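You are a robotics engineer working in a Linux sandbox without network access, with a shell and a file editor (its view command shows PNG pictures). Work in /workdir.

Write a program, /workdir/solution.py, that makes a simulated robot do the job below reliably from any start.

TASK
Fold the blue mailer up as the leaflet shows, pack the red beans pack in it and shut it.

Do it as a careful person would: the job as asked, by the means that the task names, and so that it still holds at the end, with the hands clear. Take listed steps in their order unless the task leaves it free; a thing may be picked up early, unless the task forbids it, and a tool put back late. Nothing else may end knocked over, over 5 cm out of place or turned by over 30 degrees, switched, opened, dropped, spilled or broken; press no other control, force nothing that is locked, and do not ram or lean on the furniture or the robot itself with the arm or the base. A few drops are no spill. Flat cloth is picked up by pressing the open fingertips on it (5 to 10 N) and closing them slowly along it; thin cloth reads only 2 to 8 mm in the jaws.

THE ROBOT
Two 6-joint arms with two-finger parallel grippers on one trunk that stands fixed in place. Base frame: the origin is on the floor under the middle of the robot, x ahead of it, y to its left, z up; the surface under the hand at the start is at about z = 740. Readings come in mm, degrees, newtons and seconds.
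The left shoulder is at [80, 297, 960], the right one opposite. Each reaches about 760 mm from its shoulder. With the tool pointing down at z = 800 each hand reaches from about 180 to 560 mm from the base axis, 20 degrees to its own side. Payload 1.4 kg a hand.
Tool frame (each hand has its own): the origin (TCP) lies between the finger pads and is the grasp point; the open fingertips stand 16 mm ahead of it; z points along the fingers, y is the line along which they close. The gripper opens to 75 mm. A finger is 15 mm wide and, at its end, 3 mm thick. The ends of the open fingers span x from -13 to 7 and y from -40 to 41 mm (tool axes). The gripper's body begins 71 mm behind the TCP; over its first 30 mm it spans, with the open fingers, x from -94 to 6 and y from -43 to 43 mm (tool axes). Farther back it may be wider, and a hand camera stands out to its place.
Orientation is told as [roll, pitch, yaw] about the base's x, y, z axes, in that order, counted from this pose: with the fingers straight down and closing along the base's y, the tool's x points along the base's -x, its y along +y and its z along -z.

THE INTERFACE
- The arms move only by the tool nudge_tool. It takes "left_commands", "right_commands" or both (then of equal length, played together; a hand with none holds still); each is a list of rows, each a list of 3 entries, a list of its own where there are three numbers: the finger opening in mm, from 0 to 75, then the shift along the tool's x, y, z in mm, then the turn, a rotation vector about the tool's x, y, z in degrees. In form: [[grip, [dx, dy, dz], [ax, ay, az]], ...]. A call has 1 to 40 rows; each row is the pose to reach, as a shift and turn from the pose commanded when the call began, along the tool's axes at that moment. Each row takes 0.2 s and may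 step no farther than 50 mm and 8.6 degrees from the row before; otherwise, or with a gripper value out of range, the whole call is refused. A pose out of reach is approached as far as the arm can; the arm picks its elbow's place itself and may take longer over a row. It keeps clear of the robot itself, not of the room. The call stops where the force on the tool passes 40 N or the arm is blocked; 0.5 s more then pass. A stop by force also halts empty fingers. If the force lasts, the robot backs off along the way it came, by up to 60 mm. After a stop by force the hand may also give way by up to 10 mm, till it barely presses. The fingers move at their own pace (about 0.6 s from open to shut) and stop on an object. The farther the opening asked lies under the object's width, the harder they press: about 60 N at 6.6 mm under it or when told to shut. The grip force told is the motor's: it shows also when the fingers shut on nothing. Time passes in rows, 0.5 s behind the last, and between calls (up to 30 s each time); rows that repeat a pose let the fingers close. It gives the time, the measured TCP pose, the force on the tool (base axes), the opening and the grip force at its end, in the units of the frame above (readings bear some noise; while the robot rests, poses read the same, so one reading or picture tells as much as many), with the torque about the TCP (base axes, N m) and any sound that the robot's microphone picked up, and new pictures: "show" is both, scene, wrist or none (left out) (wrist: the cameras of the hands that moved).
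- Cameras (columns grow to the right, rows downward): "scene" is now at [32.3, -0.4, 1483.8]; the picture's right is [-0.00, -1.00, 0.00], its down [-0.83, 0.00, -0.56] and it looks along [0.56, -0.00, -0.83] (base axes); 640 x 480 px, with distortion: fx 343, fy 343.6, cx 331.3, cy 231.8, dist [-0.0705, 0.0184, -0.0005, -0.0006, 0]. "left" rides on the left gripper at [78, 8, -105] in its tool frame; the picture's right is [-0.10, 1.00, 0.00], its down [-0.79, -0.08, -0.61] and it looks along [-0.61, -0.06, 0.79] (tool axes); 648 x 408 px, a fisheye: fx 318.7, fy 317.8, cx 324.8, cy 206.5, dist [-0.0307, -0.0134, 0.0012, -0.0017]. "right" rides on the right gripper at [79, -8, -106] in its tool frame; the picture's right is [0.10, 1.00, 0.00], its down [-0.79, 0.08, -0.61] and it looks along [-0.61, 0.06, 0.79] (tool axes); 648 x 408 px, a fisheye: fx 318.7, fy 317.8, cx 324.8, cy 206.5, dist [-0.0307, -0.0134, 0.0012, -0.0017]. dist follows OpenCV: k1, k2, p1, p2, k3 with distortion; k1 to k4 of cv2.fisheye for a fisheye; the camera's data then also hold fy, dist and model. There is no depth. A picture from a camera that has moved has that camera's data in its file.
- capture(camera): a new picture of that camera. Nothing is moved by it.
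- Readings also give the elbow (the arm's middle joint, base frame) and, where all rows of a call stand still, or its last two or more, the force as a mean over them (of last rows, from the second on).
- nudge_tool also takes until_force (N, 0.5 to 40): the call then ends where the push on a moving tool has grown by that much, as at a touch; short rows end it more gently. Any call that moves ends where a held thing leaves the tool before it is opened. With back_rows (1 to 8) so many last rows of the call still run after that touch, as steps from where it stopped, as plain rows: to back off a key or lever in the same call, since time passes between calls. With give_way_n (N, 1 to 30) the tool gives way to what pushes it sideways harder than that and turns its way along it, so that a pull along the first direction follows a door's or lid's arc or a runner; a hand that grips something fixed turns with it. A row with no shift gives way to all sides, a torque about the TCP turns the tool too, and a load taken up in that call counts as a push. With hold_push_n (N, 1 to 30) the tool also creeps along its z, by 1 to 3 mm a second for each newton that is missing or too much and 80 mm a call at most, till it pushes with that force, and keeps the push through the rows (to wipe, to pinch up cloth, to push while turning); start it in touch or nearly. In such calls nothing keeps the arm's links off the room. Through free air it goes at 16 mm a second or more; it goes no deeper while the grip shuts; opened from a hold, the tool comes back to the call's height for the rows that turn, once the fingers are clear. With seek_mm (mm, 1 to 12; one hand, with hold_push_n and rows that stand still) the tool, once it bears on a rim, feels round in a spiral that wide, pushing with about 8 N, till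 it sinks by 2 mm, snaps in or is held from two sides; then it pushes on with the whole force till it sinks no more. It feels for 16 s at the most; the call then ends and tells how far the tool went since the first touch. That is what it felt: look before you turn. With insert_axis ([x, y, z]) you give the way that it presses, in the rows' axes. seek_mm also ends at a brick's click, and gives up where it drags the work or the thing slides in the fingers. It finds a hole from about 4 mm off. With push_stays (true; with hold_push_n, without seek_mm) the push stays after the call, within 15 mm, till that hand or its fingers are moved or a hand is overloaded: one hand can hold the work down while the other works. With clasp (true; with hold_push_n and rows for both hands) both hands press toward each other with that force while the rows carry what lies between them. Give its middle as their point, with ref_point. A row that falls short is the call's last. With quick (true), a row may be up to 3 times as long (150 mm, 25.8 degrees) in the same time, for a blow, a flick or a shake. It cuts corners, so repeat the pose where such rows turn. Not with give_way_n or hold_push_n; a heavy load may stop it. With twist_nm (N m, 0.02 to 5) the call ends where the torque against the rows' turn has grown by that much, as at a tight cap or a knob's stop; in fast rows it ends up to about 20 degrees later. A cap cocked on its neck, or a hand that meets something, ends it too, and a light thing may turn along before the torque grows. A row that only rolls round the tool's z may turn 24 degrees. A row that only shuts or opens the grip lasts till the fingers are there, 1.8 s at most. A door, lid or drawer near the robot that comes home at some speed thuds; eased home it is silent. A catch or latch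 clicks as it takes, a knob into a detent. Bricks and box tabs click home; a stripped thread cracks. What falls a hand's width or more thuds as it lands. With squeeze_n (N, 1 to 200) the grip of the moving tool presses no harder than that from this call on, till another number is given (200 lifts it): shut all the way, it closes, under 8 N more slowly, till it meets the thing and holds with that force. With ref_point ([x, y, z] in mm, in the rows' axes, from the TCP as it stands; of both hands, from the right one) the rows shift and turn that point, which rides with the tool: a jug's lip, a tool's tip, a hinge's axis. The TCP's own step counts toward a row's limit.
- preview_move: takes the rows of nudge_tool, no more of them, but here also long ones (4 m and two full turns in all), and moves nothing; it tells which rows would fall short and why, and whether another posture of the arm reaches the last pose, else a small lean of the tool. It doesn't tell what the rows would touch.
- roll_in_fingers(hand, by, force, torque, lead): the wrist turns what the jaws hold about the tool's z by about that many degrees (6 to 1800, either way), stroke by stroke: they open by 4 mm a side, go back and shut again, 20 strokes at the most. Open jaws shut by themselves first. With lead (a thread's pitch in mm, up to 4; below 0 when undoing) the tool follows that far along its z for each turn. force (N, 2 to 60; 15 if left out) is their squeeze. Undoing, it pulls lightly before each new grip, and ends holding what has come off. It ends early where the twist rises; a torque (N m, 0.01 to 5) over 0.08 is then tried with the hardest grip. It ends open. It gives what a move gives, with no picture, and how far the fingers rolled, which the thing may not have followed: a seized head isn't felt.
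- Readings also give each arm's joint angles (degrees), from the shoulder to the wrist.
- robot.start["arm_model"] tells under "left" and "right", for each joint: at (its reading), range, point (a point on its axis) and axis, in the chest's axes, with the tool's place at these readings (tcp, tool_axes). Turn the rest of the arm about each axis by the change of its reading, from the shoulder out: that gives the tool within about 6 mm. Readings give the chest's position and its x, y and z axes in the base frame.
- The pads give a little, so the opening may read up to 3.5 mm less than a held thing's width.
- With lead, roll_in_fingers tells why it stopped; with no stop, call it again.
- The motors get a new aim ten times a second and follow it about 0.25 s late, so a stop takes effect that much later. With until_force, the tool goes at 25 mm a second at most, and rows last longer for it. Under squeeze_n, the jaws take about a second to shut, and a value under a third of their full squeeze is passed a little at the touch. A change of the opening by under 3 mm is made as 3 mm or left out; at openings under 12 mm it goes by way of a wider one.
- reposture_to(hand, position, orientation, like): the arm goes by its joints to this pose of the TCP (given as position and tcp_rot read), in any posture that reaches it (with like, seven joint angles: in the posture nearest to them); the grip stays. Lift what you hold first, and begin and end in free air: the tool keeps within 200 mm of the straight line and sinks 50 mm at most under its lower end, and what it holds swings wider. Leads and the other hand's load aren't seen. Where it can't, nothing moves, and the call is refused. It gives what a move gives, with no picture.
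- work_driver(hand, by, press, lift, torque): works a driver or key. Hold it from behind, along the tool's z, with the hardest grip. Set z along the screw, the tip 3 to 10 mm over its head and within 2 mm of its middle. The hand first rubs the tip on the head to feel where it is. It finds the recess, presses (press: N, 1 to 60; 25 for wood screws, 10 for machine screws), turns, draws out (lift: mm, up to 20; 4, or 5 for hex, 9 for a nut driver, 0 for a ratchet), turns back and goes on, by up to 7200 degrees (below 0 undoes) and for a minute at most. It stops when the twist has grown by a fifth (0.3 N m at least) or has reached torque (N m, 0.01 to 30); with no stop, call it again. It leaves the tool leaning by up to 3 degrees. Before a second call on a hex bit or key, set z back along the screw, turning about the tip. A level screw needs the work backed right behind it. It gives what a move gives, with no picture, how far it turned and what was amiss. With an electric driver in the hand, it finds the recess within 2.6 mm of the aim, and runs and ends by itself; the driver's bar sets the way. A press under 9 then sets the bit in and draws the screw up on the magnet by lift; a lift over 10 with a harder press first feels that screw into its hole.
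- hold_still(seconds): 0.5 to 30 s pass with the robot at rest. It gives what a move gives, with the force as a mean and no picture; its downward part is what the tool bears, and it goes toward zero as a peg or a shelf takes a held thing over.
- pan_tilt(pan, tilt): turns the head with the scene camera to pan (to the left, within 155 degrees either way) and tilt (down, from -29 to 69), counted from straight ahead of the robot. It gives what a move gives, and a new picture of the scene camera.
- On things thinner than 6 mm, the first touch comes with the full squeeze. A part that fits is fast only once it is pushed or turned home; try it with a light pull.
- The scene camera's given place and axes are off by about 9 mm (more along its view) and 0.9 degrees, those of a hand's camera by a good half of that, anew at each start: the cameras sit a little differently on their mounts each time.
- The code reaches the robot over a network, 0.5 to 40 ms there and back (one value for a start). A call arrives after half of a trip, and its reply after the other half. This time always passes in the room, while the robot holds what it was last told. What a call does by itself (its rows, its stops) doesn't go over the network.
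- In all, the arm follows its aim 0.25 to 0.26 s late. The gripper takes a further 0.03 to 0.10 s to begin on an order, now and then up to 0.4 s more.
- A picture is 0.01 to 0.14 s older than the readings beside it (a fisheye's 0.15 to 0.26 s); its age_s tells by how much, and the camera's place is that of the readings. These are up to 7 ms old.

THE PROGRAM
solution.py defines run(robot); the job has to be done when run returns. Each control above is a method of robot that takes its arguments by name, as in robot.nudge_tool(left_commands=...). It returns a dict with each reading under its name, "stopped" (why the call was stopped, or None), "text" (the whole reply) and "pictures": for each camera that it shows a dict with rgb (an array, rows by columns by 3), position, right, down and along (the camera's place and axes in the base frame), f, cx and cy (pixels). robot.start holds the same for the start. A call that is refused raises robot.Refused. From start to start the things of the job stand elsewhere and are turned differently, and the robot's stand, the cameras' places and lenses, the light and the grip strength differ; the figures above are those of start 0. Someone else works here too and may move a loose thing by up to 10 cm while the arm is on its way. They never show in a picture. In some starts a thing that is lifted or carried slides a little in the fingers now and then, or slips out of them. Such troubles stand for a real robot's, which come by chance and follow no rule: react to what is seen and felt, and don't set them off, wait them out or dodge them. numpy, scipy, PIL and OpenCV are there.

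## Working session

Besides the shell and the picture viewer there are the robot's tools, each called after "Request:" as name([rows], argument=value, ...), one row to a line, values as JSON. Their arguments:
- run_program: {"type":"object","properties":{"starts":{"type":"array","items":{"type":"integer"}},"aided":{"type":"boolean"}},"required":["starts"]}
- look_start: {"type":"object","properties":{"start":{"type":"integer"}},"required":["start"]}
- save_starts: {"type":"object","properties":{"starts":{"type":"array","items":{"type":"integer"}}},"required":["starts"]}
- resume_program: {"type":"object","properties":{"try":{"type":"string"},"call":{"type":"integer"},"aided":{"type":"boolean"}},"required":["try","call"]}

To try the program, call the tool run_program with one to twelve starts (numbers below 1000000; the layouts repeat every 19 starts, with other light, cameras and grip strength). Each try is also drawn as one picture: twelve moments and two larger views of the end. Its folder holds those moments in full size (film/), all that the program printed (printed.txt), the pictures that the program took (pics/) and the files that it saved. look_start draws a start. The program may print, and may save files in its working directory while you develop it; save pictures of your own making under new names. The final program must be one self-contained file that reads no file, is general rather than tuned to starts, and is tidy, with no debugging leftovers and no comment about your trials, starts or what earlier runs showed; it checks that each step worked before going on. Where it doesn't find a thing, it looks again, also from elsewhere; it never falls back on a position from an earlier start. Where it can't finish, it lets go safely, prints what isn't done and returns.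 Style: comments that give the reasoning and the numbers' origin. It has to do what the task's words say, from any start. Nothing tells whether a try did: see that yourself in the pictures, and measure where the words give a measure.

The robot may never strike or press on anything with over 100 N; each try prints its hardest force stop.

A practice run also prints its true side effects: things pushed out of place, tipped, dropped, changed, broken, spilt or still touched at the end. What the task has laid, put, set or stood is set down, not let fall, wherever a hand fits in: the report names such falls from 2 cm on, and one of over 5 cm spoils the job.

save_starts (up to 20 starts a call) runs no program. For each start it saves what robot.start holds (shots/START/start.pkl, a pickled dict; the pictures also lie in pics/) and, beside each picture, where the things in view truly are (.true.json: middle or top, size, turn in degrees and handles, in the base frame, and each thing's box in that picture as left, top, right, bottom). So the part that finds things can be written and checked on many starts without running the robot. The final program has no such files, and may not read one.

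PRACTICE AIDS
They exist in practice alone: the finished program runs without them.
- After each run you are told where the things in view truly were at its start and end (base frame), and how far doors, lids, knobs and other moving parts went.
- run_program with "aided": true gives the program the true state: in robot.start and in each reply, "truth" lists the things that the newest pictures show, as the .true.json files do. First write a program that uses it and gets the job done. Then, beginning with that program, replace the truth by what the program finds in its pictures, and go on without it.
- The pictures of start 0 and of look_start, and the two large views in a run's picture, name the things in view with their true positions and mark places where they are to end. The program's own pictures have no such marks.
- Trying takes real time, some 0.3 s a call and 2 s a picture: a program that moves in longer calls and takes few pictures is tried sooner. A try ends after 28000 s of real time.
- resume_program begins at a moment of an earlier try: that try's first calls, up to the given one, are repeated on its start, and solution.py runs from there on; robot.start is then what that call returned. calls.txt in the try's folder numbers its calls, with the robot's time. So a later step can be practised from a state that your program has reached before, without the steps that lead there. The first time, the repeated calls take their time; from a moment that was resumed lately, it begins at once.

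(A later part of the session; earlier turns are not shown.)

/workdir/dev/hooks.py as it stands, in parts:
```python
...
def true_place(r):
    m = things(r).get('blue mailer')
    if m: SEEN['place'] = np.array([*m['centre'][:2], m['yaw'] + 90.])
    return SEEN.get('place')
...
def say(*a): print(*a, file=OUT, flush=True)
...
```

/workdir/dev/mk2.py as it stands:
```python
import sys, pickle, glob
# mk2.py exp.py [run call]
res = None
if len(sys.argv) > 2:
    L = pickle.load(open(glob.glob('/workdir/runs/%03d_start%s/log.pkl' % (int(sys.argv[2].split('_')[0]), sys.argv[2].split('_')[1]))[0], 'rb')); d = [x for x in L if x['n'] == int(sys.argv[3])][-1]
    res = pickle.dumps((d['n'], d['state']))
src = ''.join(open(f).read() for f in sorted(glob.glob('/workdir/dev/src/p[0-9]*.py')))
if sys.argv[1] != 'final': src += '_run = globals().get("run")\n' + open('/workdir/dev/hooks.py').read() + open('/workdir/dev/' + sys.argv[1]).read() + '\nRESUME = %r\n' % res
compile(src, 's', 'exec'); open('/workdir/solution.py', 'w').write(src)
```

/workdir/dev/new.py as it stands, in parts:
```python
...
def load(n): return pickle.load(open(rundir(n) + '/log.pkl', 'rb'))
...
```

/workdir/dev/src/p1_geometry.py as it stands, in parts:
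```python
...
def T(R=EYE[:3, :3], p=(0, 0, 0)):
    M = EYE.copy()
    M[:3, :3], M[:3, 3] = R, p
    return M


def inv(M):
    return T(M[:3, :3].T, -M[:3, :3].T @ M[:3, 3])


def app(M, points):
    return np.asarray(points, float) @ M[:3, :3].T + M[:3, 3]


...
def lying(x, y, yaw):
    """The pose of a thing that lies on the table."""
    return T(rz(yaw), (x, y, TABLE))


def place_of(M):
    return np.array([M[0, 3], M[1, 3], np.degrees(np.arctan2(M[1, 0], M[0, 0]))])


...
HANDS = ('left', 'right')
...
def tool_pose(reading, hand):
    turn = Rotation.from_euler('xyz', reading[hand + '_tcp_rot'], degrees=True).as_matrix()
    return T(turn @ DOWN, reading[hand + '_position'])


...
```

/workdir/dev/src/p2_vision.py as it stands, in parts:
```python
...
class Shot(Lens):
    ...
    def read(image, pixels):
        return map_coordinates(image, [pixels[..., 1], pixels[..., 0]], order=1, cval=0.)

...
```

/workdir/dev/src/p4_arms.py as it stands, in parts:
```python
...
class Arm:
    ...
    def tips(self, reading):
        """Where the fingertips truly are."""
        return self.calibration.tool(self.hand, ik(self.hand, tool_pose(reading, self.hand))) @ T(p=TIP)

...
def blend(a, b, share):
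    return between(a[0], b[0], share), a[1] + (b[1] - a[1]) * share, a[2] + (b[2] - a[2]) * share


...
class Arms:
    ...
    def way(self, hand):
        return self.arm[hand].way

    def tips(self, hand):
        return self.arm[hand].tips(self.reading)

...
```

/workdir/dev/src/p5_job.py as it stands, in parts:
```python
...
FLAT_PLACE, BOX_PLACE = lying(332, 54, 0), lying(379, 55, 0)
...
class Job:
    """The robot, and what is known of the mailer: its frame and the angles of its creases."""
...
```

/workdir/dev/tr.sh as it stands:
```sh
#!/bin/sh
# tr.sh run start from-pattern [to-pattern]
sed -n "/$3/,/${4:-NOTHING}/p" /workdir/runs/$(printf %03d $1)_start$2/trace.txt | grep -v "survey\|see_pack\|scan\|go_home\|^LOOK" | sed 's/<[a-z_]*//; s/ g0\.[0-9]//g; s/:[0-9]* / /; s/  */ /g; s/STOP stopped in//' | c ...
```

View /workdir/runs/086_start217/film.png

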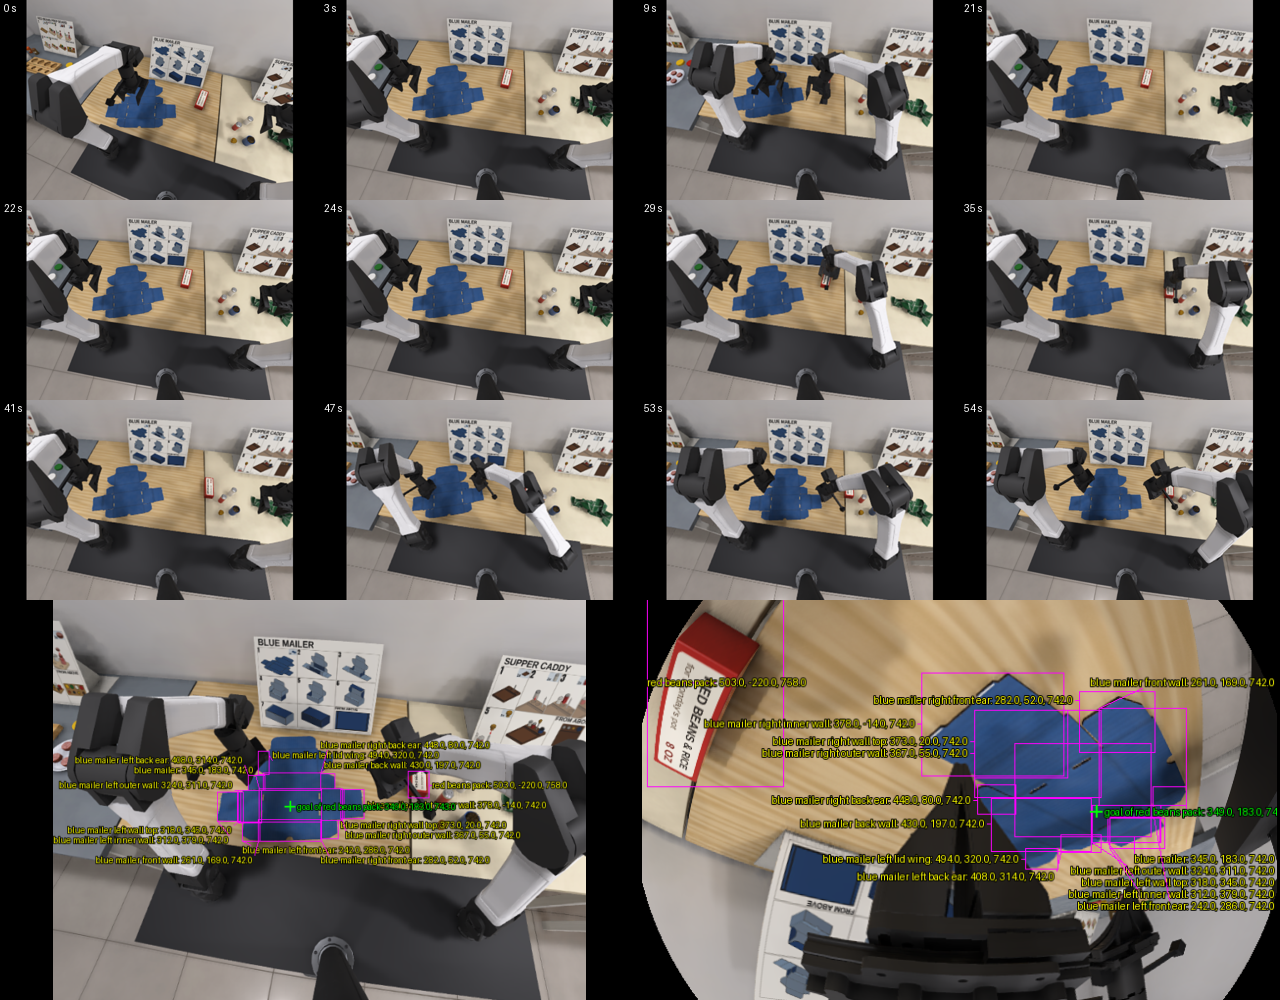

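```bash
cd /workdir/dev && cat hooks.py; sed -n 1,219p src/p1_geometry.py
```

```text
# ---- development only
import pickle, time, sys
np.set_printoptions(suppress=True, precision=1, linewidth=200)
LOG, SEEN, TRUTH, T0 = [], {}, {}, time.time()
def things(r): return {t['name'].replace('blue mailer ', ''): t for t in r.get('truth', [])}
SHORT = {'front wall': 'front', 'back wall': 'back', 'lid': 'lid', 'tuck flap': 'tuck'}
for _h in HANDS: SHORT.update({_h + ' front ear': _h + ' front ear', _h + ' back ear': _h + ' back ear', _h + ' lid wing': _h + ' wing', _h + ' outer wall': _h + ' outer', _h + ' wall top': _h + ' top', _h + ' inner wall': _h + ' inner'})
def true_place(r):
    m = things(r).get('blue mailer')
    if m: SEEN['place'] = np.array([*m['centre'][:2], m['yaw'] + 90.])
    return SEEN.get('place')
def true_fold(r): return {SHORT[k]: v['now'] for k, v in things(r).items() if k in SHORT and 'now' in v}
def changes(r):
    m = things(r).get('blue mailer'); out = ''; true_place(r)
    if m and SEEN.get('M') != (m['centre'], m['yaw'], m['tilt']): SEEN['M'] = (m['centre'], m['yaw'], m['tilt']); out = 'M(%d %d %d)%d t%d ' % (*m['centre'], m['yaw'] + 90, m['tilt'])
    m = things(r).get('red beans pack')
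    if m and SEEN.get('P') != (m['centre'], m['yaw'], m['tilt']): SEEN['P'] = (m['centre'], m['yaw'], m['tilt']); out += 'P(%d %d %d)%d t%d ' % (*m['centre'], m['yaw'], m['tilt'])
    for k, v in sorted(true_fold(r).items()):
        TRUTH[k] = v
        if abs(v - SEEN.get(k, 0)) > 1.4: SEEN[k] = v; out += '%s=%d ' % (''.join(w[0] for w in k.split()) if ' ' in k else k, round(v))
    return out
OUT = open('trace.txt', 'w')
def say(*a): print(*a, file=OUT, flush=True)
_call = Arms.call
def _logged(self, name, **kw):
    r = _call(self, name, **kw); f = sys._getframe(1); tags = []
    while f and f.f_code.co_name not in ('run', 'work', 'fold_up', 'pack_beans', 'shut', 'achieve', 'attempt'):
        if f.f_code.co_name not in ('send', 'play', 'move', 'wait', 'capture', 'wrapped'): tags.append('%s:%d' % (f.f_code.co_name, f.f_lineno) if not tags else f.f_code.co_name)
        f = f.f_back
    n = len(LOG) + 1 + FIRST; job = JOB[0]; R = job.frame[:3, :3].T; v = lambda x: '(%s)' % ' '.join('%.0f' % a for a in x)
    hands = ' '.join('%s%s e%s F%s g%.1f' % (h[0], v((inv(job.frame) @ self.tips(h))[:3, 3] * (1, SIDE[h], 1)), v(-R @ self.lag(h) * (1, SIDE[h], 1)), v(R @ r[h + '_ft_force'] * (1, SIDE[h], 1)), r[h + '_opening']) for h in HANDS if h + '_commands' in kw)
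    extra = ' '.join(l[:(90 if 'heard' in l else 300)] for l in r['text'].split('\n') if 'short by' in l or 'heard' in l) + (' STOP ' + r['stopped'][:90] if r['stopped'] else '')
    say(n, '%.0f' % r['clock'], '<'.join(tags[:2]), name[:4] if name != 'nudge_tool' else '', hands, '|', changes(r), extra)
    d = {k: x for k, x in r.items() if k not in ('text', 'arm_model', 'pictures')}
    d.update(n=n, tag='<'.join(tags), moved=[h for h in HANDS if h + '_commands' in kw], pictures={c: {**p, 'rgb': cv2.imencode('.png', p['rgb'])[1]} for c, p in r['pictures'].items()}, state=state(job)); LOG.append(d)
    return r
Arms.call = _logged
def state(job):
    c = job.calibration; cp = lambda d: {k: np.array(x) for k, x in d.items()}
    return pickle.loads(pickle.dumps(dict(job={k: x for k, x in vars(job).items() if k not in ('calibration', 'arms', 'move')}, joints=cp(c.joints), shoulders=cp(c.shoulders), mounts=cp(c.mounts), places=[p.copy() for p in c.places], arm={h: {k: x for k, x in vars(a).items() if k != 'calibration'} for h, a in job.arms.arm.items()})))
JOB, FIRST = [], 0
_init = Job.__init__
def _made(self, robot):
    global FIRST
    _init(self, robot); JOB[:] = [self]
    if RESUME:
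        FIRST, s = pickle.loads(RESUME); vars(self).update(s['job']); c = self.calibration; c.joints.update(s['joints']); c.shoulders.update(s['shoulders']); c.mounts.update(s['mounts']); c.places = s['places']
        for h in HANDS: a = self.arms.arm[h]; vars(a).update(s['arm'][h]); a.command = fk(h, a.bent(a.way) + FRICTION * a.direction)
Job.__init__ = _made
def run(robot):
    try: (globals().get('work') or _run)(robot)
    except Trouble as e: print('TROUBLE', e); say('TROUBLE', e); JOB[0].arms.capture('scene')
    finally: pickle.dump(LOG, open('log.pkl', 'wb')); print('real %.0f' % (time.time() - T0))
ab = lambda k: ''.join(w[0] for w in k.split()) if ' ' in k else k
_doubt, _achieve, _prepare, _let_go, COUNT = doubt, achieve, prepare, let_go, [0]
def doubt(views, frame, fold):
    d = _doubt(views, frame, fold); job = JOB[0]; t = true_place(job.arms.reading); old = job.fold
    off = place_of(inv(getattr(job, 'D', EYE) @ lying(*t)) @ frame) if t is not None else ''
    say('LOOK', place_of(frame), 'off', off, 'doubt %.2f' % d, ' '.join('%s=%.0f' % (ab(k), v) + ('(true %.0f)' % TRUTH.get(k, 0) if TRUTH and abs(v - TRUTH.get(k, 0)) > 4 else '') for k, v in fold.items() if abs(v - old[k]) > 4 or TRUTH and abs(v - TRUTH.get(k, 0)) > 4))
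    return d
def achieve(job, aim, *a):
    COUNT[0] += 1
    if COUNT[0] < getattr(job, 'stage', 0): return
    job.stage = COUNT[0]; say('==', aim); _achieve(job, aim, *a)
    if aim == globals().get('LAST'): raise Trouble('end of test')
def prepare(job):
    if RESUME: TRUTH.update(job.fold); job.fold = {**dict.fromkeys(CREASES, 0.), **job.fold}; return
    _prepare(job); t = true_place(job.arms.reading); say('frame', place_of(job.frame), 'true', t, 'sightings', len(job.calibration.sightings))
    if t is not None: job.D = job.frame @ inv(lying(*t))
def let_go(job): say('MISHAP', sys.exc_info()[1]); _let_go(job)
"""Fold the blue mailer up from its flat blank, put the red pack in it and shut it.

Lengths are in mm, angles in degrees and forces in N. A pose is a 4 x 4 matrix. The mailer's frame has its origin on
the table under the middle of the floor, x toward the lid and z up. A hand's "own" coordinates are those of that frame
with y counted toward the hand's side, so that one description of a move serves either hand.
"""
import re
from contextlib import suppress
from functools import partial

import cv2
import numpy as np
from scipy.ndimage import map_coordinates
from scipy.optimize import least_squares
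from scipy.spatial.transform import Rotation


class Trouble(Exception):
    """A step didn't go as planned."""


# ------------------------------------------------------------------------------------------------------------ geometry

EYE = np.eye(4)
DOWN = np.diag([-1., 1., -1.])  # the tool's axes with the fingers straight down


def cs(a):
    return np.cos(np.radians(a)), np.sin(np.radians(a))


def rx(a):
    c, s = cs(a)
    return np.array([[1, 0, 0], [0, c, -s], [0, s, c]])


def ry(a):
    c, s = cs(a)
    return np.array([[c, 0, s], [0, 1, 0], [-s, 0, c]])


def rz(a):
    c, s = cs(a)
    return np.array([[c, -s, 0], [s, c, 0], [0, 0, 1]])


def T(R=EYE[:3, :3], p=(0, 0, 0)):
    M = EYE.copy()
    M[:3, :3], M[:3, 3] = R, p
    return M


def inv(M):
    return T(M[:3, :3].T, -M[:3, :3].T @ M[:3, 3])


def app(M, points):
    return np.asarray(points, float) @ M[:3, :3].T + M[:3, 3]


def unit(v):
    return v / (np.linalg.norm(v, axis=-1, keepdims=True) + 1e-9)


def exp6(v):
    """The pose with the shift v[:3] and the rotation vector v[3:]."""
    return T(Rotation.from_rotvec(v[3:], degrees=True).as_matrix(), v[:3])


def log6(M):
    return np.r_[M[:3, 3], Rotation.from_matrix(M[:3, :3]).as_rotvec(degrees=True)]


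def gap(A, B):
    """Distance and angle between two poses."""
    v = log6(inv(A) @ B)
    return np.array([np.linalg.norm(v[:3]), np.linalg.norm(v[3:])])


def between(A, B, share):
    return A @ exp6(share * log6(inv(A) @ B))


def lerp(x, xs, ys):
    return float(np.interp(x, xs, ys))


TABLE = 740.  # height of the table top


def lying(x, y, yaw):
    """The pose of a thing that lies on the table."""
    return T(rz(yaw), (x, y, TABLE))


def place_of(M):
    return np.array([M[0, 3], M[1, 3], np.degrees(np.arctan2(M[1, 0], M[0, 0]))])


# ---------------------------------------------------------------------------------------------------------- kinematics

HANDS = ('left', 'right')
OTHER = {'left': 'right', 'right': 'left'}
SIDE = {'left': 1., 'right': -1.}
# Link lengths and joint ranges, as the robot's arm model gives them. The elbow is kept from being straight (at 14).
SHOULDER = np.array([60., 300., 960.])
NECK, UPPER, FORE, CRANK, WRIST, HAND, OFFSET = 20., 264., 245., 60., 73.9, 166.4, 44.
LOWEST = np.array([-148., -88, 22, -88, 2, -118])
HIGHEST = np.array([173., 118, 175, 88, 178, 118])
TIP = np.array([.5, 0, 16.])  # the middle between the fingertips, in the tool's frame
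PALM = np.array([6, 0, -64.])  # the edge of the gripper's body between the fingers


def links(hand, q):
    """The frames of the six joints and of the tool."""
    s = SIDE[hand]
    steps = [T(rz(-s * q[0]), SHOULDER * (1, s, 1)), T(ry(q[1]), (NECK, 0, 0)), T(ry(q[2]), (0, 0, UPPER)),
             T(ry(q[3]), (-CRANK, 0, FORE)), T(rx(-s * (q[4] - 90)), (0, 0, WRIST)), T(rz(-s * q[5])),
             T(p=(OFFSET, 0, HAND))]
    for i in range(1, 7):
        steps[i] = steps[i - 1] @ steps[i]
    return steps


def fk(hand, q):
    return links(hand, q)[-1]


def ik(hand, tool):
    """The joint angles for a pose of the tool, with the elbow up; where the arm is too short, it is overstretched."""
    s = SIDE[hand]
    wrist = app(tool, (-OFFSET, 0, -HAND)) - SHOULDER * (1, s, 1)
    yaw = np.degrees(np.arctan2(wrist[1], wrist[0]))
    wrist, axes = rz(-yaw) @ wrist, rz(-yaw) @ tool[:3, :3]
    swing = s * np.degrees(np.arcsin(np.clip(axes[1, 2], -1, 1)))
    pitch = np.degrees(np.arctan2(axes[0, 2], axes[2, 2])) % 360
    u, v = wrist[0] - NECK - WRIST * cs(pitch)[1], wrist[2] - WRIST * cs(pitch)[0]
    fore = np.hypot(FORE, CRANK)
    cosine = (u * u + v * v - UPPER ** 2 - fore ** 2) / (2 * UPPER * fore)
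    bend = np.arccos(max(cosine, -1)) if cosine < 1 else -np.arccosh(cosine)
    q2 = np.degrees(np.arctan2(u, v) - np.arctan2(fore * np.sin(bend), UPPER + fore * cosine))
    q3 = np.degrees(bend + np.arctan2(CRANK, FORE))
    roll = (ry(pitch) @ rx(-s * swing)).T @ axes
    return np.array([-s * yaw, q2, q3, pitch - q2 - q3, 90 + swing,
                     -s * np.degrees(np.arctan2(roll[1, 0], roll[0, 0]))])


def torques(hand, q, point, force):
    """The joint torques (N m) that make a force at a point of the tool."""
    frames, s = links(hand, q), SIDE[hand]
    p = app(frames[-1], point)
    return np.array([sign * np.cross(M[:3, axis], p - M[:3, 3]) @ force / 1000
                     for M, axis, sign in zip(frames, (2, 1, 1, 1, 0, 2), (-s, 1, 1, 1, -s, -s))])


def tool_pose(reading, hand):
    turn = Rotation.from_euler('xyz', reading[hand + '_tcp_rot'], degrees=True).as_matrix()
    return T(turn @ DOWN, reading[hand + '_position'])


# ---------------------------------------------------------------------------------------------------------- the mailer

CARD = 2.8  # thickness; the creases turn about the card's middle plane
MID = CARD / 2
# Creases of the blank, measured in pictures from above.
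WALL_X, LID_X, TUCK_X = 54.1, 116.9, 221.
EAR_Y, WING_Y, OUTER_Y, TOP_Y, INNER_Y, END_Y = 94.8, 86.8, 98.2, 161.2, 168.1, 228.5


def blank_panels():
    """name: (parent, side of the parent that it hangs on, place of the crease, outline in the flat blank)"""
    def whole(half):
        return half + [(x, -y) for x, y in half[::-1]]

    ear = [(57.5, EAR_Y), (114.2, EAR_Y), (112.9, 119.7), (98.7, 144.4), (61.3, 144.4)]
    panels = {
        'floor': (None, None, None, whole([(-WALL_X, OUTER_Y), (WALL_X, OUTER_Y)])),
        'front': ('floor', '-x', -WALL_X,
                  whole([(-WALL_X, EAR_Y), (-116.7, EAR_Y), (-116.7, 11), (-113, 9.5), (-108, 5)])),
        'back': ('floor', '+x', WALL_X, whole([(WALL_X, EAR_Y), (LID_X, EAR_Y)])),
        'lid': ('back', '+x', LID_X, whole([(LID_X, WING_Y), (TUCK_X, WING_Y)])),
        'tuck': ('lid', '+x', TUCK_X, whole([(TUCK_X, 82), (258, 81.8), (267.5, 78.7), (274.2, 71.7), (277.5, 62)]))}
    for hand, s in SIDE.items():
        for name, parent, y, outline in (
                ('front ear', 'front', EAR_Y, [(-x, y) for x, y in ear]),
                ('back ear', 'back', EAR_Y, ear),
                ('wing', 'lid', WING_Y, [(119.5, WING_Y), (123.7, 101.8), (130.9, 113.2), (141.7, 124.5),
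                                         (163.5, 140.2), (195.5, 140.3), (214.6, WING_Y)]),
                ('outer', 'floor', OUTER_Y, [(-55, OUTER_Y), (-55, TOP_Y), (55, TOP_Y), (55, OUTER_Y)]),
                ('top', hand + ' outer', TOP_Y, [(-52, TOP_Y), (-51, INNER_Y), (51, INNER_Y), (52, TOP_Y)]),
                ('inner', hand + ' top', INNER_Y, [(-51, INNER_Y), (-47.9, END_Y), (47.9, END_Y), (51, INNER_Y)])):
            panels[hand + ' ' + name] = (parent, '+y' if s > 0 else '-y', s * y, [(a, s * b) for a, b in outline])
    return panels


PANELS = blank_panels()


def about_crease(side, where, angle):
    """A turn about a crease of the flat blank that raises the card on that side of it."""
    a = angle if side[0] == '+' else -angle
    R, p = (ry(-a), np.array([where, 0, MID])) if side[1] == 'x' else (rx(a), np.array([0, where, MID]))
    return T(R, p - R @ p)


def tilted(angle):
    """The floor's pose when it is turned up about the back wall's crease."""
    return about_crease('-x', WALL_X, angle)


def panel_frames(fold):
    """For each panel the pose that takes it from the flat blank to its place. fold gives the creases' angles by their
    panels' names; the floor's is its tilt, and the back wall's counts from the table."""
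    frames = {'floor': tilted(fold.get('floor', 0))}
    for name, (parent, side, where, _) in list(PANELS.items())[1:]:
        frames[name] = (EYE if name == 'back' else frames[parent]) @ about_crease(side, where, fold.get(name, 0))
    return frames
```

```bash
cd /workdir/dev && export OMP_NUM_THREADS=1 && cat > q217.py <<'E'
import pickle, glob, numpy as np
np.set_printoptions(suppress=True, precision=1, linewidth=200)
exec(''.join(open(f).read() for f in sorted(glob.glob('src/p[0-9]*.py'))))
L = pickle.load(open('/workdir/runs/086_start217/log.pkl','rb'))
for d in L:
    if d['n'] in (21,22,23,24):
        print(d['n'], d['clock'], d['stopped'])
        for h in HANDS:
            M = tool_pose(d,h)
            print('  ',h, np.array(d[h+'_position']), 'z axis', M[:3,2].round(2).tolist(), 'x', M[:3,0].round(2).tolist(), 'F', d[h+'_ft_force'], 'q', d[h+'_joint angles'], 'elbow', d[h+'_elbow'])
        print('  ', {k:v for k,v in d.items() if k in ('heard',)})
print([ (t['name'],t['centre']) for t in L[22]['truth'] if 'mailer' not in t['name']])
E
python3 q217.py
```

```text
21 45.3 None
   left [334.9 430.  839.4] z axis [-0.02, -0.17, -0.99] x [-0.69, 0.72, -0.11] F [-1.4, -0.2, -0.2] q [-22.4, 21.9, 0.0, 111.0, 51.7, 81.3, -69.4] elbow [169.9, 345.2, 1205.0]
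   right [430.6 111.3 840.4] z axis [0.19, 0.31, -0.93] x [-0.67, -0.65, -0.36] F [-7.6, -7.6, -1.2] q [46.5, 63.2, 0.0, 40.3, 55.3, 85.5, 1.9] elbow [236.1, -115.0, 1079.0]
   {}
22 47.2 None
   left [333.2 428.9 758.1] z axis [-0.02, -0.17, -0.98] x [-0.68, 0.72, -0.12] F [0.6, 2.0, 11.0] q [-22.5, 32.6, 0.0, 117.3, 34.8, 81.0, -69.8] elbow [210.0, 361.8, 1182.0]
   right [429.3 112.5 761.6] z axis [0.19, 0.31, -0.93] x [-0.66, -0.66, -0.36] F [2.2, 2.7, 12.0] q [46.7, 67.4, 0.0, 50.3, 41.3, 85.7, 1.9] elbow [241.0, -108.0, 1061.9]
   {}
23 51.0 stopped in row 17 (right hand): the force on the tool passed its limit at 40 N (the readings are from after the stop); the commanded pose is now the measured one
   left [344.9 280.8 758.6] z axis [-0.01, -0.15, -0.99] x [-0.69, 0.72, -0.1] F [1.3, -1.7, 0.9] q [4.5, 29.5, 0.0, 122.4, 28.0, 81.1, -42.2] elbow [209.9, 288.0, 1190.0]
   right [383.1 -47.4 758.3] z axis [0.2, 0.33, -0.92] x [-0.66, -0.65, -0.37] F [-0.5, -1.2, 1.5] q [35.3, 37.6, 0.0, 109.0, 12.7, 81.1, -8.6] elbow [208.0, -195.1, 1169.1]
   {}
24 52.5 None
   left [346.1 299.6 855. ] z axis [-0.01, -0.16, -0.99] x [-0.69, 0.72, -0.11] F [-3.1, -0.7, -1.7] q [1.1, 16.3, 0.0, 114.7, 49.3, 81.0, -45.5] elbow [153.9, 297.8, 1212.8]
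   right [383.  -47.9 758.3] z axis [0.2, 0.33, -0.92] x [-0.66, -0.65, -0.37] F [-0.1, 0.2, 0.6] q [35.3, 37.6, 0.0, 109.0, 12.8, 81.2, -8.6] elbow [208.0, -195.1, 1169.1]
   {}
[('red beans pack', [503.0, -220.0, 758.0])]
```

View /workdir/runs/086_start217/film/10_53s.png

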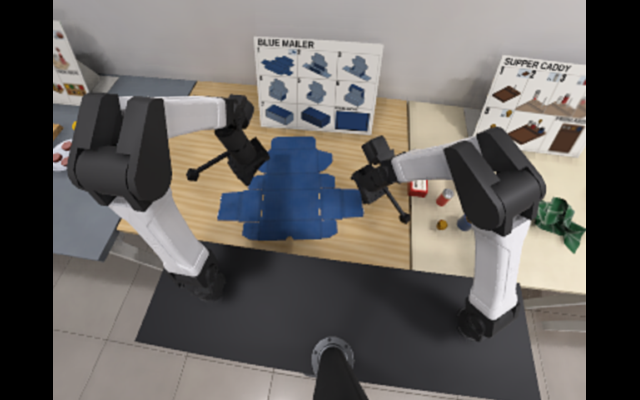

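```bash
cd /workdir/dev && export OMP_NUM_THREADS=1 && cat > x217.py <<'E'
def work(robot):
    job = Job(robot); target = FLAT_PLACE
    move = place_of(target) - place_of(job.frame)
    end = lying(*(place_of(job.frame) + move))
    ways = {}
    for hand in HANDS:
        first = job.arms.way(hand); start = first[0][:3, 3]; goal = app(end @ inv(job.frame), start)
        pull = 9 * (.45 * (goal - start) / max(np.linalg.norm(goal - start), 8) - (0, 0, 1))
        ways[hand] = [(first[0], 0, pull), (T(p=goal - start) @ first[0], 0, pull)]
    job.move({h: w[:1] for h, w in ways.items()})
    for k in range(1, 11):
        job.move({h: [blend(w[0], w[1], k / 10)] for h, w in ways.items()}, step=14)
        t = true_place(job.arms.reading); F = lying(*t)
        say('   on blank', {h: (inv(F) @ job.arms.tips(h))[:3, 3] for h in HANDS})
E
python3 mk2.py x217.py 86_217 22 && echo ok
```

```text
ok
```

Request:
resume_program(try="086_start217", call=22, aided=true)

```text
start 217: the program ran to its end; ended at 58 s after 11 calls; force stops 0; side effects: kit box is still touched; picture: runs/087_start217/film.png
truly, at the start (base frame, mm): blue mailer middle [355.0, 300.0, 741.0], turned -72.0 degrees; red beans pack middle [558.0, -67.0, 758.0], turned -8.0 degrees; blue mailer inside top [358.0, 302.0, 743.0], turned -72.0 degrees; toothpick cup middle [352.0, -371.0, 774.0], turned -90.0 degrees; carrying knob middle [332.0, -291.0, 755.0], turned -90.0 degrees; cayenne shaker middle [422.0, -301.0, 774.0], turned -90.0 degrees; blue mailer front wall middle [273.0, 274.0, 741.0], turned to 0.0 degrees (shut 90.0, open 0.0); salt shaker middle [482.0, -371.0, 774.0], turned -90.0 degrees; blue mailer left front ear middle [238.0, 388.0, 741.0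], turned to -0.0 degrees (shut 90.0, open 0.0); blue mailer right front ear middle [311.0, 162.0, 741.0], turned to -0.0 degrees (shut 90.0, open 0.0); blue mailer left outer wall middle [315.0, 424.0, 741.0], turned to -0.0 degrees (shut 90.0, open 0.0); blue mailer right outer wall middle [394.0, 177.0, 741.0], turned to -0.0 degrees (shut 90.0, open 0.0); blue mailer back wall middle [436.0, 327.0, 741.0], turned to -0.0 degrees (shut 90.0, open 0.0); blue mailer left wall top middle [304.0, 457.0, 741.0], turned to 0.0 degrees (shut 90.0, open 0.0); blue mailer right wall top middle [405.0, 144.0, 741.0], turned to 0.0 degrees (shut 90.0, open 0.0); blue mailer left back ear middle [398.0, 439.0, 741.0], turned to 0.0 degrees (shut 90.0, open 0.0)
truly, at the end (base frame, mm): blue mailer middle [357.0, 111.0, 741.0], turned -76.0 degrees; red beans pack middle [503.0, -220.0, 758.0], turned -1.0 degrees; blue mailer inside top [360.0, 112.0, 743.0], turned -76.0 degrees; blue mailer left outer wall middle [325.0, 237.0, 742.0], turned to 0.0 degrees (shut 90.0, open 0.0); blue mailer left back ear middle [410.0, 246.0, 742.0], turned to 0.0 degrees (shut 90.0, open 0.0); blue mailer right inner wall middle [405.0, -83.0, 742.0], turned to 0.0 degrees (shut 90.0, open 0.0); blue mailer left wall top middle [317.0, 271.0, 742.0], turned to 0.1 degrees (shut 90.0, open 0.0); blue mailer left front ear middle [246.0, 206.0, 742.0], turned to 0.0 degrees (shut 90.0, open 0.0); blue mailer right wall top middle [396.0, -49.0, 742.0], turned to -0.0 degrees (shut 90.0, open 0.0); blue mailer back wall middle [440.0, 131.0, 742.0], turned to 0.0 degrees (shut 90.0, open 0.0); blue mailer left inner wall middle [309.0, 304.0, 742.0], turned to 0.0 degrees (shut 90.0,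 open 0.0); blue mailer front wall middle [274.0, 90.0, 742.0], turned to 0.0 degrees (shut 90.0, open 0.0); blue mailer right front ear middle [304.0, -25.0, 742.0], turned to 0.0 degrees (shut 90.0, open 0.0); blue mailer right outer wall middle [388.0, -16.0, 741.0], turned to 0.0 degrees (shut 90.0, open 0.0); carrying knob middle [332.0, -291.0, 755.0], turned -90.0 degrees; blue mailer left lid wing middle [495.0, 258.0, 742.0], turned to 0.0 degrees (shut 90.0, open 0.0)
truly, parts that move: blue mailer front wall turns from 90 (shut) to 0 (open) degrees: 0 at the start, 0 to 0 on the way, 0 at the end; blue mailer left front ear turns from 90 (shut) to 0 (open) degrees: -0 at the start, -0 to -0 on the way, 0 at the end; blue mailer right front ear turns from 90 (shut) to 0 (open) degrees: -0 at the start, -0 to -0 on the way, 0 at the end; blue mailer left outer wall turns from 90 (shut) to 0 (open) degrees: -0 at the start, -0 to -0 on the way, 0 at the end; blue mailer right outer wall turns from 90 (shut) to 0 (open) degrees: -0 at the start, -0 to -0 on the way, 0 at the end; blue mailer back wall turns from 90 (shut) to 0 (open) degrees: -0 at the start, -0 to -0 on the way, 0 at the end; blue mailer left wall top turns from 90 (shut) to 0 (open) degrees: 0 at the start, 0 to 0.1 on the way, 0.1 at the end; blue mailer right wall top turns from 90 (shut) to 0 (open) degrees: 0 at the start, -0.1 to 0 on the way, -0 at the end
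real 53
```

```bash
cd /workdir && cut -c1-220 runs/087_start217/trace.txt; for r in 082 085 086; do grep -h "slide:.*bring_blank" runs/${r}_start*/trace.txt | grep -c STOP; done; grep -h "slide:" runs/086_start*/trace.txt | awk 'NR%5==3' | cut -c1-170 | head -30
```

```text
23 48   l(16 128 1) e(-4 -2 -1) F(1 5 12) g0.0 r(16 205 5) e(-4 5 2) F(6 -4 13) g0.0 | M(355 300 742)18 t0 P(503 -220 758)-1 t0  
24 49   l(12 106 2) e(-2 0 -1) F(4 3 6) g0.0 r(5 221 5) e(1 -1 2) F(6 -5 9) g0.0 | M(354 286 742)17 t0  
   on blank {'left': array([ 13.4, 119.3,   1.9]), 'right': array([  14.4, -208.4,    4.7])}
25 50   l(7 82 2) e(-1 -0 -1) F(3 4 6) g0.0 r(-12 243 4) e(1 -1 1) F(6 -5 8) g0.0 | M(352 266 742)15 t0  
   on blank {'left': array([ 12.8, 113.7,   1.7]), 'right': array([  13.8, -211.6,    4.2])}
26 51   l(0 56 2) e(-2 -2 -1) F(0 4 6) g0.0 r(-29 266 4) e(-0 -1 1) F(5 -4 8) g0.0 | M(350 245 742)14 t0  
   on blank {'left': array([ 13.4, 108. ,   1.5]), 'right': array([   8.8, -215.5,    4. ])}
27 52   l(-5 33 2) e(-2 -2 -1) F(2 4 6) g0.0 r(-44 287 3) e(1 -2 1) F(5 -4 9) g0.0 | M(348 225 742)13 t0  
   on blank {'left': array([ 14.8, 103.1,   1.6]), 'right': array([   5.8, -218.7,    3.3])}
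28 53   l(-11 7 2) e(-2 -4 -1) F(5 3 7) g0.0 r(-61 309 3) e(0 -2 0) F(5 -4 9) g0.0 | M(346 204 742)11 t0  
   on blank {'left': array([14.4, 97.5,  1.6]), 'right': array([   5.5, -222.7,    2.9])}
29 54   l(-16 -19 2) e(-1 -6 -1) F(-1 4 6) g0.0 r(-80 333 3) e(-2 0 -0) F(5 -4 9) g0.0 | M(346 182 742)10 t0  
   on blank {'left': array([15.4, 93.1,  1.7]), 'right': array([  -1.3, -227.4,    2.7])}
30 55   l(-20 -38 2) e(1 -1 -1) F(-0 5 7) g0.0 r(-92 351 -0) e(2 -4 -3) F(5 -6 6) g0.0 | M(348 168 741)10 t0  
   on blank {'left': array([14.7, 87.3,  1.5]), 'right': array([ -10.6, -232.3,   -0.1])}
31 56   l(-25 -61 1) e(2 -1 -1) F(-1 5 10) g0.0 r(-107 373 -0) e(3 -4 -3) F(7 -5 5) g0.0 | M(351 150 741)11 t0  
   on blank {'left': array([15.1, 81.8,  1.4]), 'right': array([ -26.3, -238. ,   -0.2])}
32 57   l(-30 -83 2) e(2 2 -1) F(-1 5 8) g0.0 r(-123 395 -1) e(4 -4 -3) F(6 -6 5) g0.0 | M(354 132 741)13 t0  
   on blank {'left': array([15.5, 77.9,  1.7]), 'right': array([ -47.3, -242.4,   -0.6])}
33 58   l(-38 -107 2) e(0 2 -1) F(-1 7 10) g0.0 r(-142 419 -1) e(1 -2 -4) F(5 -4 3) g0.0 | M(357 111 741)14 t0  
   on blank {'left': array([13. , 73.6,  1.8]), 'right': array([ -65.8, -245.6,   -0.7])}
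0
0
1
23 51 slide:1051<bring_blank  l(-65 11 2) e(3 -2 -1) F(2 3 6) g0.0 r(-241 268 1) e(-5 -2 -1) F(5 -1 6) g0.0 | M(354 78 742)7 t0  
30 63 slide:1050<bring_blank  l(18 130 1) e(-2 0 -2) F(1 1 11) g0.0 r(16 131 0) e(-4 1 -3) F(-0 1 11) g0.0 | M(354 78 741)7 t0  
21 45 slide:1049<bring_blank  l(19 129 83) e(-1 -1 -0) F(-1 0 -0) g0.0 r(18 202 84) e(-2 2 1) F(-10 5 -1) g0.0 |  
23 50 slide:1051<bring_blank  l(165 76 3) e(-6 5 1) F(-9 4 11) g0.0 r(152 178 3) e(-3 -0 -0) F(-6 -2 9) g0.0 | M(314 67 742)0 t0  
30 63 slide:1051<bring_blank  l(24 123 3) e(-6 3 -0) F(-5 4 10) g0.0 r(28 142 2) e(-4 1 -0) F(-6 -1 8) g0.0 | M(324 61 742)0 t0  
22 47 slide:1050<bring_blank  l(83 125 1) e(-2 0 -2) F(0 1 11) g0.0 r(16 131 2) e(-4 1 -1) F(-1 2 12) g0.0 |  
21 44 slide:1049<bring_blank  l(20 131 83) e(0 1 -0) F(-4 2 -0) g0.0 r(19 201 85) e(-1 1 2) F(-8 2 -1) g0.0 |  
26 54 slide:1057<bring_blank  l(-94 92 82) e(1 2 0) F(-0 -0 -3) g0.0 r(-202 260 77) e(-1 -1 -0) F(-2 -1 -2) g0.0 |  
33 67 slide:1055<bring_blank  l(1 119 2) e(-12 1 -1) F(-0 1 9) g0.0 r(-23 141 1) e(-5 2 -2) F(1 1 8) g0.0 |  
24 53 slide:1057<bring_blank  l(-8 -106 80) e(-1 -1 -2) F(-1 -1 -2) g0.0 r(111 384 73) e(-2 2 -4) F(-0 -1 -3) g0.0 |  
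21 44 slide:1049<bring_blank  l(20 129 83) e(0 -1 1) F(-5 1 1) g0.0 r(20 133 83) e(-0 3 0) F(-5 7 -1) g0.0 |  
28 61 slide:1050<bring_blank  l(17 130 1) e(-3 0 -2) F(1 1 10) g0.0 r(16 133 2) e(-4 3 -1) F(-2 3 12) g0.0 | M(338 81 741)-2 t0  
22 46 slide:1050<bring_blank  l(17 131 1) e(-3 1 -2) F(0 1 11) g0.0 r(17 130 2) e(-3 0 -1) F(1 1 12) g0.0 |  
21 45 slide:1049<bring_blank  l(20 129 83) e(-0 -1 0) F(-0 1 1) g0.0 r(22 127 83) e(2 -3 0) F(-8 6 -1) g0.0 |  
26 55 slide:1057<bring_blank  l(-61 -47 82) e(1 4 0) F(-2 1 -1) g0.0 r(-98 340 77) e(-1 -4 0) F(1 -1 -2) g0.0 | M(343 89 742)2 t0  
21 43 slide:1049<bring_blank  l(85 125 83) e(-0 0 -0) F(-4 2 0) g0.0 r(85 125 83) e(0 -0 -0) F(-4 3 -0) g0.0 |  
28 58 slide:1049<bring_blank  l(20 131 83) e(0 1 -0) F(-5 2 0) g0.0 r(20 130 82) e(-0 0 -0) F(-3 3 -0) g0.0 |  
33 65 slide:1057<bring_blank  l(37 146 81) e(1 -0 -0) F(-0 -1 -3) g0.0 r(42 130 82) e(-0 1 0) F(-1 0 -0) g0.0 | M(330 52 742)-1 t0  
25 52 slide:1055<bring_blank  l(45 8 3) e(-13 14 -0) F(-4 6 11) g0.0 r(-7 251 2) e(2 1 -1) F(4 -4 8) g0.0 | M(327 70 742)3 t0  
32 66 slide:1055<bring_blank  l(24 110 3) e(-12 7 -0) F(-6 6 11) g0.0 r(14 154 2) e(-1 1 -1) F(2 -5 8) g0.0 | M(330 55 741)1 t0  
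34 79 slide:1051<bring_blank  l(-67 33 2) e(1 0 -0) F(4 1 8) g0.0 r(-67 227 2) e(-1 -1 -1) F(3 -4 8) g0.0 | M(343 70 742)0 t0  
41 94 slide:1057<bring_blank  l(6 128 81) e(-1 0 -1) F(1 -1 -2) g0.0 r(8 159 81) e(-1 -1 -1) F(-0 -1 -2) g0.0 | M(334 58 742)0 t0  grep: runs/082_start*/trace.txt: No such file or directory
```

```bash
cd /workdir/dev && W=190 ./tr.sh 86 219 "== lock the right side" "== bend the lid" | head -34; echo; W=190 ./tr.sh 86 228 "== lock the right side" "== bend the lid" | head -20
```

```text
== lock the right side
155 470 press_down l(-22 58 -3) e(-11 8 -8) F(1 -0 25) | 
156 474 stand_flap r(-40 158 27) e(-0 1 -1) F(0 -1 1) g49.7 | M(372 56 741)-1 t0 
157 476 stand_flap r(-45 160 5) e(-5 3 -2) F(-2 1 7) g39.4 | 
158 477 stand_flap r(-43 148 6) e(-3 -2 -1) F(-3 6 5) g40.0 | M(372 56 741)0 t0 
159 480 stand_flap r(-43 127 55) e(-3 -1 -0) F(2 3 0) g65.1 | M(373 56 741)-1 t0 ro=31 rt=13 
160 482 stand_flap r(-41 143 28) e(-1 -12 2) F(2 0 -0) g49.4 | M(372 55 741)-1 t0 ri=89 ro=8 rt=11  row 3 (left hand): the force on the tool passed its limit at 40 N (the readings
MISHAP stopped in row 3 (left hand) the force on the tool passed its limit at 40 N (the readings are from after the stop); the commanded pose is now the measured one
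161 483 jaws r(-41 144 28) e(0 1 -0) F(-1 1 -1) g75.1 | ri=88 
162 484 let_go r(-62 177 122) e(-1 -1 2) F(-2 -1 -2) g75.1 | 
163 486 let_go l(-15 117 113) e(-5 2 -7) F(3 -1 -2) | M(371 55 741)0 t0 
164 490 withdraw l(-32 192 152) e(-4 2 -3) F(-2 -0 -1) g75.1 r(-23 190 156) e(-1 -0 1) F(-0 1 -2) g75.1 | 
165 494 resync repo | 
166 495 resync repo | 
167 499 press_down l(-23 58 -3) e(-12 8 -8) F(-1 -1 25) | 
168 503 stand_flap r(-39 159 29) e(0 2 1) F(0 -1 2) g50.0 | 
169 505 stand_flap r(-44 160 6) e(-4 3 -2) F(1 2 6) g40.0 | ri=79 
170 506 stand_flap r(-41 146 7) e(-1 -4 -0) F(-1 5 3) g40.2 | ro=6 
171 509 stand_flap r(-39 111 62) e(1 -16 7) F(3 -1 -1) g65.6 | M(371 56 741)0 t0 ro=48 
MISHAP the fingertip slipped off the flap's nose
172 510 jaws r(-39 111 62) e(1 -16 7) F(2 -0 -2) g75.1 | ro=44 
173 512 let_go r(-69 171 138) e(-1 1 -3) F(-1 -1 -3) g75.1 | 
174 515 let_go l(-10 114 123) e(0 -1 3) F(-0 -0 -2) | M(371 55 741)0 t0 ro=20 
175 519 withdraw l(-28 190 155) e(-1 0 0) F(-4 1 -1) g75.1 r(-22 191 153) e(0 0 -2) F(-1 1 -1) g75.1 | 
176 526 press_down l(-23 57 -3) e(-12 7 -8) F(-1 1 26) | 
177 530 stand_flap r(-17 147 106) e(-1 0 -1) F(0 -0 2) g72.1 | 
178 533 stand_flap r(-9 71 73) e(7 2 3) F(-3 4 -0) g72.1 | M(377 59 741)3 t0 rfe=89 ro=83 
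179 535 lock_flap r(19 79 65) e(-1 2 -3) F(-0 2 2) g53.2 | ri=84 
180 537 lock_flap r(21 81 28) e(1 -5 2) F(-1 2 2) g27.8 | ri=136 ro=90 rt=17 
181 538 lock_flap r(22 86 27) e(2 -5 5) F(-3 4 2) g18.9 | ri=130 rt=35 
182 542 withdraw l(-26 190 156) e(1 -0 1) F(-2 1 -1) g75.1 | rt=37 
183 543 press_ridge r(23 88 27) e(3 -7 6) F(1 -2 3) g18.4 | ri=129 
184 545 jaws r(23 90 26) e(3 -4 5) F(-1 -0 1) g8.1 | M(381 61 743)1 t1 ri=124 rt=55  row 3 (right hand): the held thing left the tool; the commanded pose is now the
185 546 jaws l(-26 190 156) e(1 1 1) F(-1 0 -1) g75.1 r(23 91 26) e(3 -4 5) F(-1 1 2) g8.1 | rt=56 

== lock the right side
159 482 press_down l(-28 57 -2) e(-12 7 -7) F(-1 1 26) | 
160 487 stand_flap r(-28 156 28) e(3 -1 -0) F(-2 0 0) g50.0 | 
161 488 stand_flap r(-35 159 5) e(-3 2 -2) F(-1 1 8) g40.0 | 
162 490 stand_flap r(-33 148 6) e(-1 -2 -1) F(-2 5 3) g40.2 | 
163 492 stand_flap r(-33 126 55) e(-1 -1 -0) F(3 4 -0) g65.0 | ro=31 
164 494 stand_flap r(-31 140 37) e(-0 -16 11) F(3 -2 -1) g49.5 | M(370 61 741)-1 t0 ro=10  row 3 (left hand): the force on the tool passed its limit at 40 N (the readings
MISHAP stopped in row 3 (left hand) the force on the tool passed its limit at 40 N (the readings are from after the stop); the commanded pose is now the measured one
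165 495 jaws r(-32 141 36) e(-0 1 -0) F(-0 1 -1) g75.0 | 
166 496 let_go r(-58 174 131) e(-3 -2 4) F(0 -0 -2) g75.0 | 
167 498 let_go l(-16 117 116) e(-6 2 -4) F(-2 -1 -2) | M(370 62 741)0 t0 
168 502 withdraw l(-34 193 150) e(-5 4 -5) F(-2 -0 -1) g74.5 r(-23 190 159) e(-2 -0 4) F(0 -0 -2) g75.0 | 
169 506 resync repo | 
170 507 resync repo | 
171 511 press_down l(-31 59 -2) e(-15 9 -7) F(-1 1 27) | 
172 516 stand_flap r(-31 158 26) e(-0 1 -2) F(-3 0 2) g50.0 | 
173 517 stand_flap r(-36 159 5) e(-5 2 -2) F(-0 1 7) g40.0 | ri=79 ro=6 
174 519 stand_flap r(-33 144 6) e(-1 -5 -1) F(-1 7 5) g40.2 | ri=81 
175 522 stand_flap r(-30 110 62) e(2 -17 7) F(3 -2 -2) g65.2 | ro=49 rw=-2 
MISHAP the fingertip slipped off the flap's nose
```

```bash
cd /workdir/dev && grep -h "press_down" ../runs/086_start2*/trace.txt | grep "hold_floor" | sed 's/^[0-9]* [0-9]* press_down:[0-9]*<hold_floor//' | cut -c1-60 | awk '{print}' | head -0; for s in 214 218 219 224 225 226 227 228 229 230 231; do echo "# $s"; sed -n '/== lock the right side/,/lock_flap/p' ../runs/086_start$s/trace.txt | grep "hold_floor" | cut -c1-120; done; W=170 ./tr.sh 86 231 "== curl the right" | grep "^==\|MISHAP\|STOP\|press_ridge" | awk '{print $1,$2,$3,$4,$5,$6}' | uniq -c -f2 | head -50
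```

```text
# 214
163 484 press_down:953<hold_floor  l(-28 53 -1) e(-12 3 -6) F(-0 -0 25) g0.0 |  
# 218
160 477 press_down:953<hold_floor  l(-28 56 -1) e(-12 6 -6) F(1 -0 26) g0.0 |  
# 219
155 470 press_down:953<hold_floor  l(-22 58 -3) e(-11 8 -8) F(1 -0 25) g0.0 |  
167 499 press_down:953<hold_floor  l(-23 58 -3) e(-12 8 -8) F(-1 -1 25) g0.0 |  
176 526 press_down:953<hold_floor  l(-23 57 -3) e(-12 7 -8) F(-1 1 26) g0.0 |  
# 224
161 483 press_down:953<hold_floor  l(-28 56 -2) e(-12 6 -7) F(-0 -0 26) g0.0 |  
# 225
155 480 press_down:953<hold_floor  l(-30 59 -3) e(-14 9 -8) F(-1 -0 26) g0.0 |  
# 226
158 474 press_down:953<hold_floor  l(-27 56 -2) e(-11 6 -7) F(-1 -1 26) g0.0 |  
# 227
164 483 press_down:953<hold_floor  l(-27 57 -3) e(-11 7 -8) F(0 1 25) g0.0 |  
# 228
159 482 press_down:953<hold_floor  l(-28 57 -2) e(-12 7 -7) F(-1 1 26) g0.0 |  
171 511 press_down:953<hold_floor  l(-31 59 -2) e(-15 9 -7) F(-1 1 27) g0.0 |  
180 539 press_down:953<hold_floor  l(-27 55 -2) e(-11 5 -7) F(-0 2 25) g0.0 |  
# 229
160 476 press_down:953<hold_floor  l(-24 58 -2) e(-11 8 -7) F(2 -0 27) g0.0 |  
# 230
168 498 press_down:953<hold_floor  l(-30 60 0) e(-14 10 -5) F(-2 1 30) g0.0 |  
# 231
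177 526 press_down:953<hold_floor  l(-26 58 -2) e(-10 8 -7) F(0 1 26) g0.0 |  
      1 == curl the right flap 
      1 == curl the left flap 
      1 == raise the front and back
      1 == fold the left ears in
      1 == fold the right ears in
      1 == bend the left flap to
      1 == set the walls upright 
      1 == lock the left side 
      1 146 452 press_ridge l(23 92 23)
      1 149 456 press_ridge l(23 94 18)
      2 150 458 press_ridge l(22 95 14)
      1 152 460 press_ridge l(21 95 13)
      1 153 462 press_ridge l(21 95 12)
      1 154 463 press_ridge l(21 96 11)
      1 155 464 press_ridge l(20 96 10)
      1 156 466 press_ridge l(20 96 17)
      1 == bend the right flap to
      1 == set the walls upright 
      1 == lock the right side 
      1 190 554 press_ridge r(22 92 25)
      1 193 557 press_ridge r(23 94 24)
      1 194 558 press_ridge l(-25 192 152)
      2 195 560 press_ridge r(22 97 13)
      1 197 562 press_ridge r(22 98 12)
      1 198 564 press_ridge r(22 98 11)
      1 199 565 press_ridge r(22 99 9)
      1 200 566 press_ridge r(21 100 7)
      1 201 569 press_ridge r(21 97 15)
      1 == lock the left side 
      1 == bend the lid back 
      1 == put the pack in 
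      1 == fold the left wing 
      1 == fold the right wing 
      1 == fold the tuck flap 
      1 == shut the lid  
```

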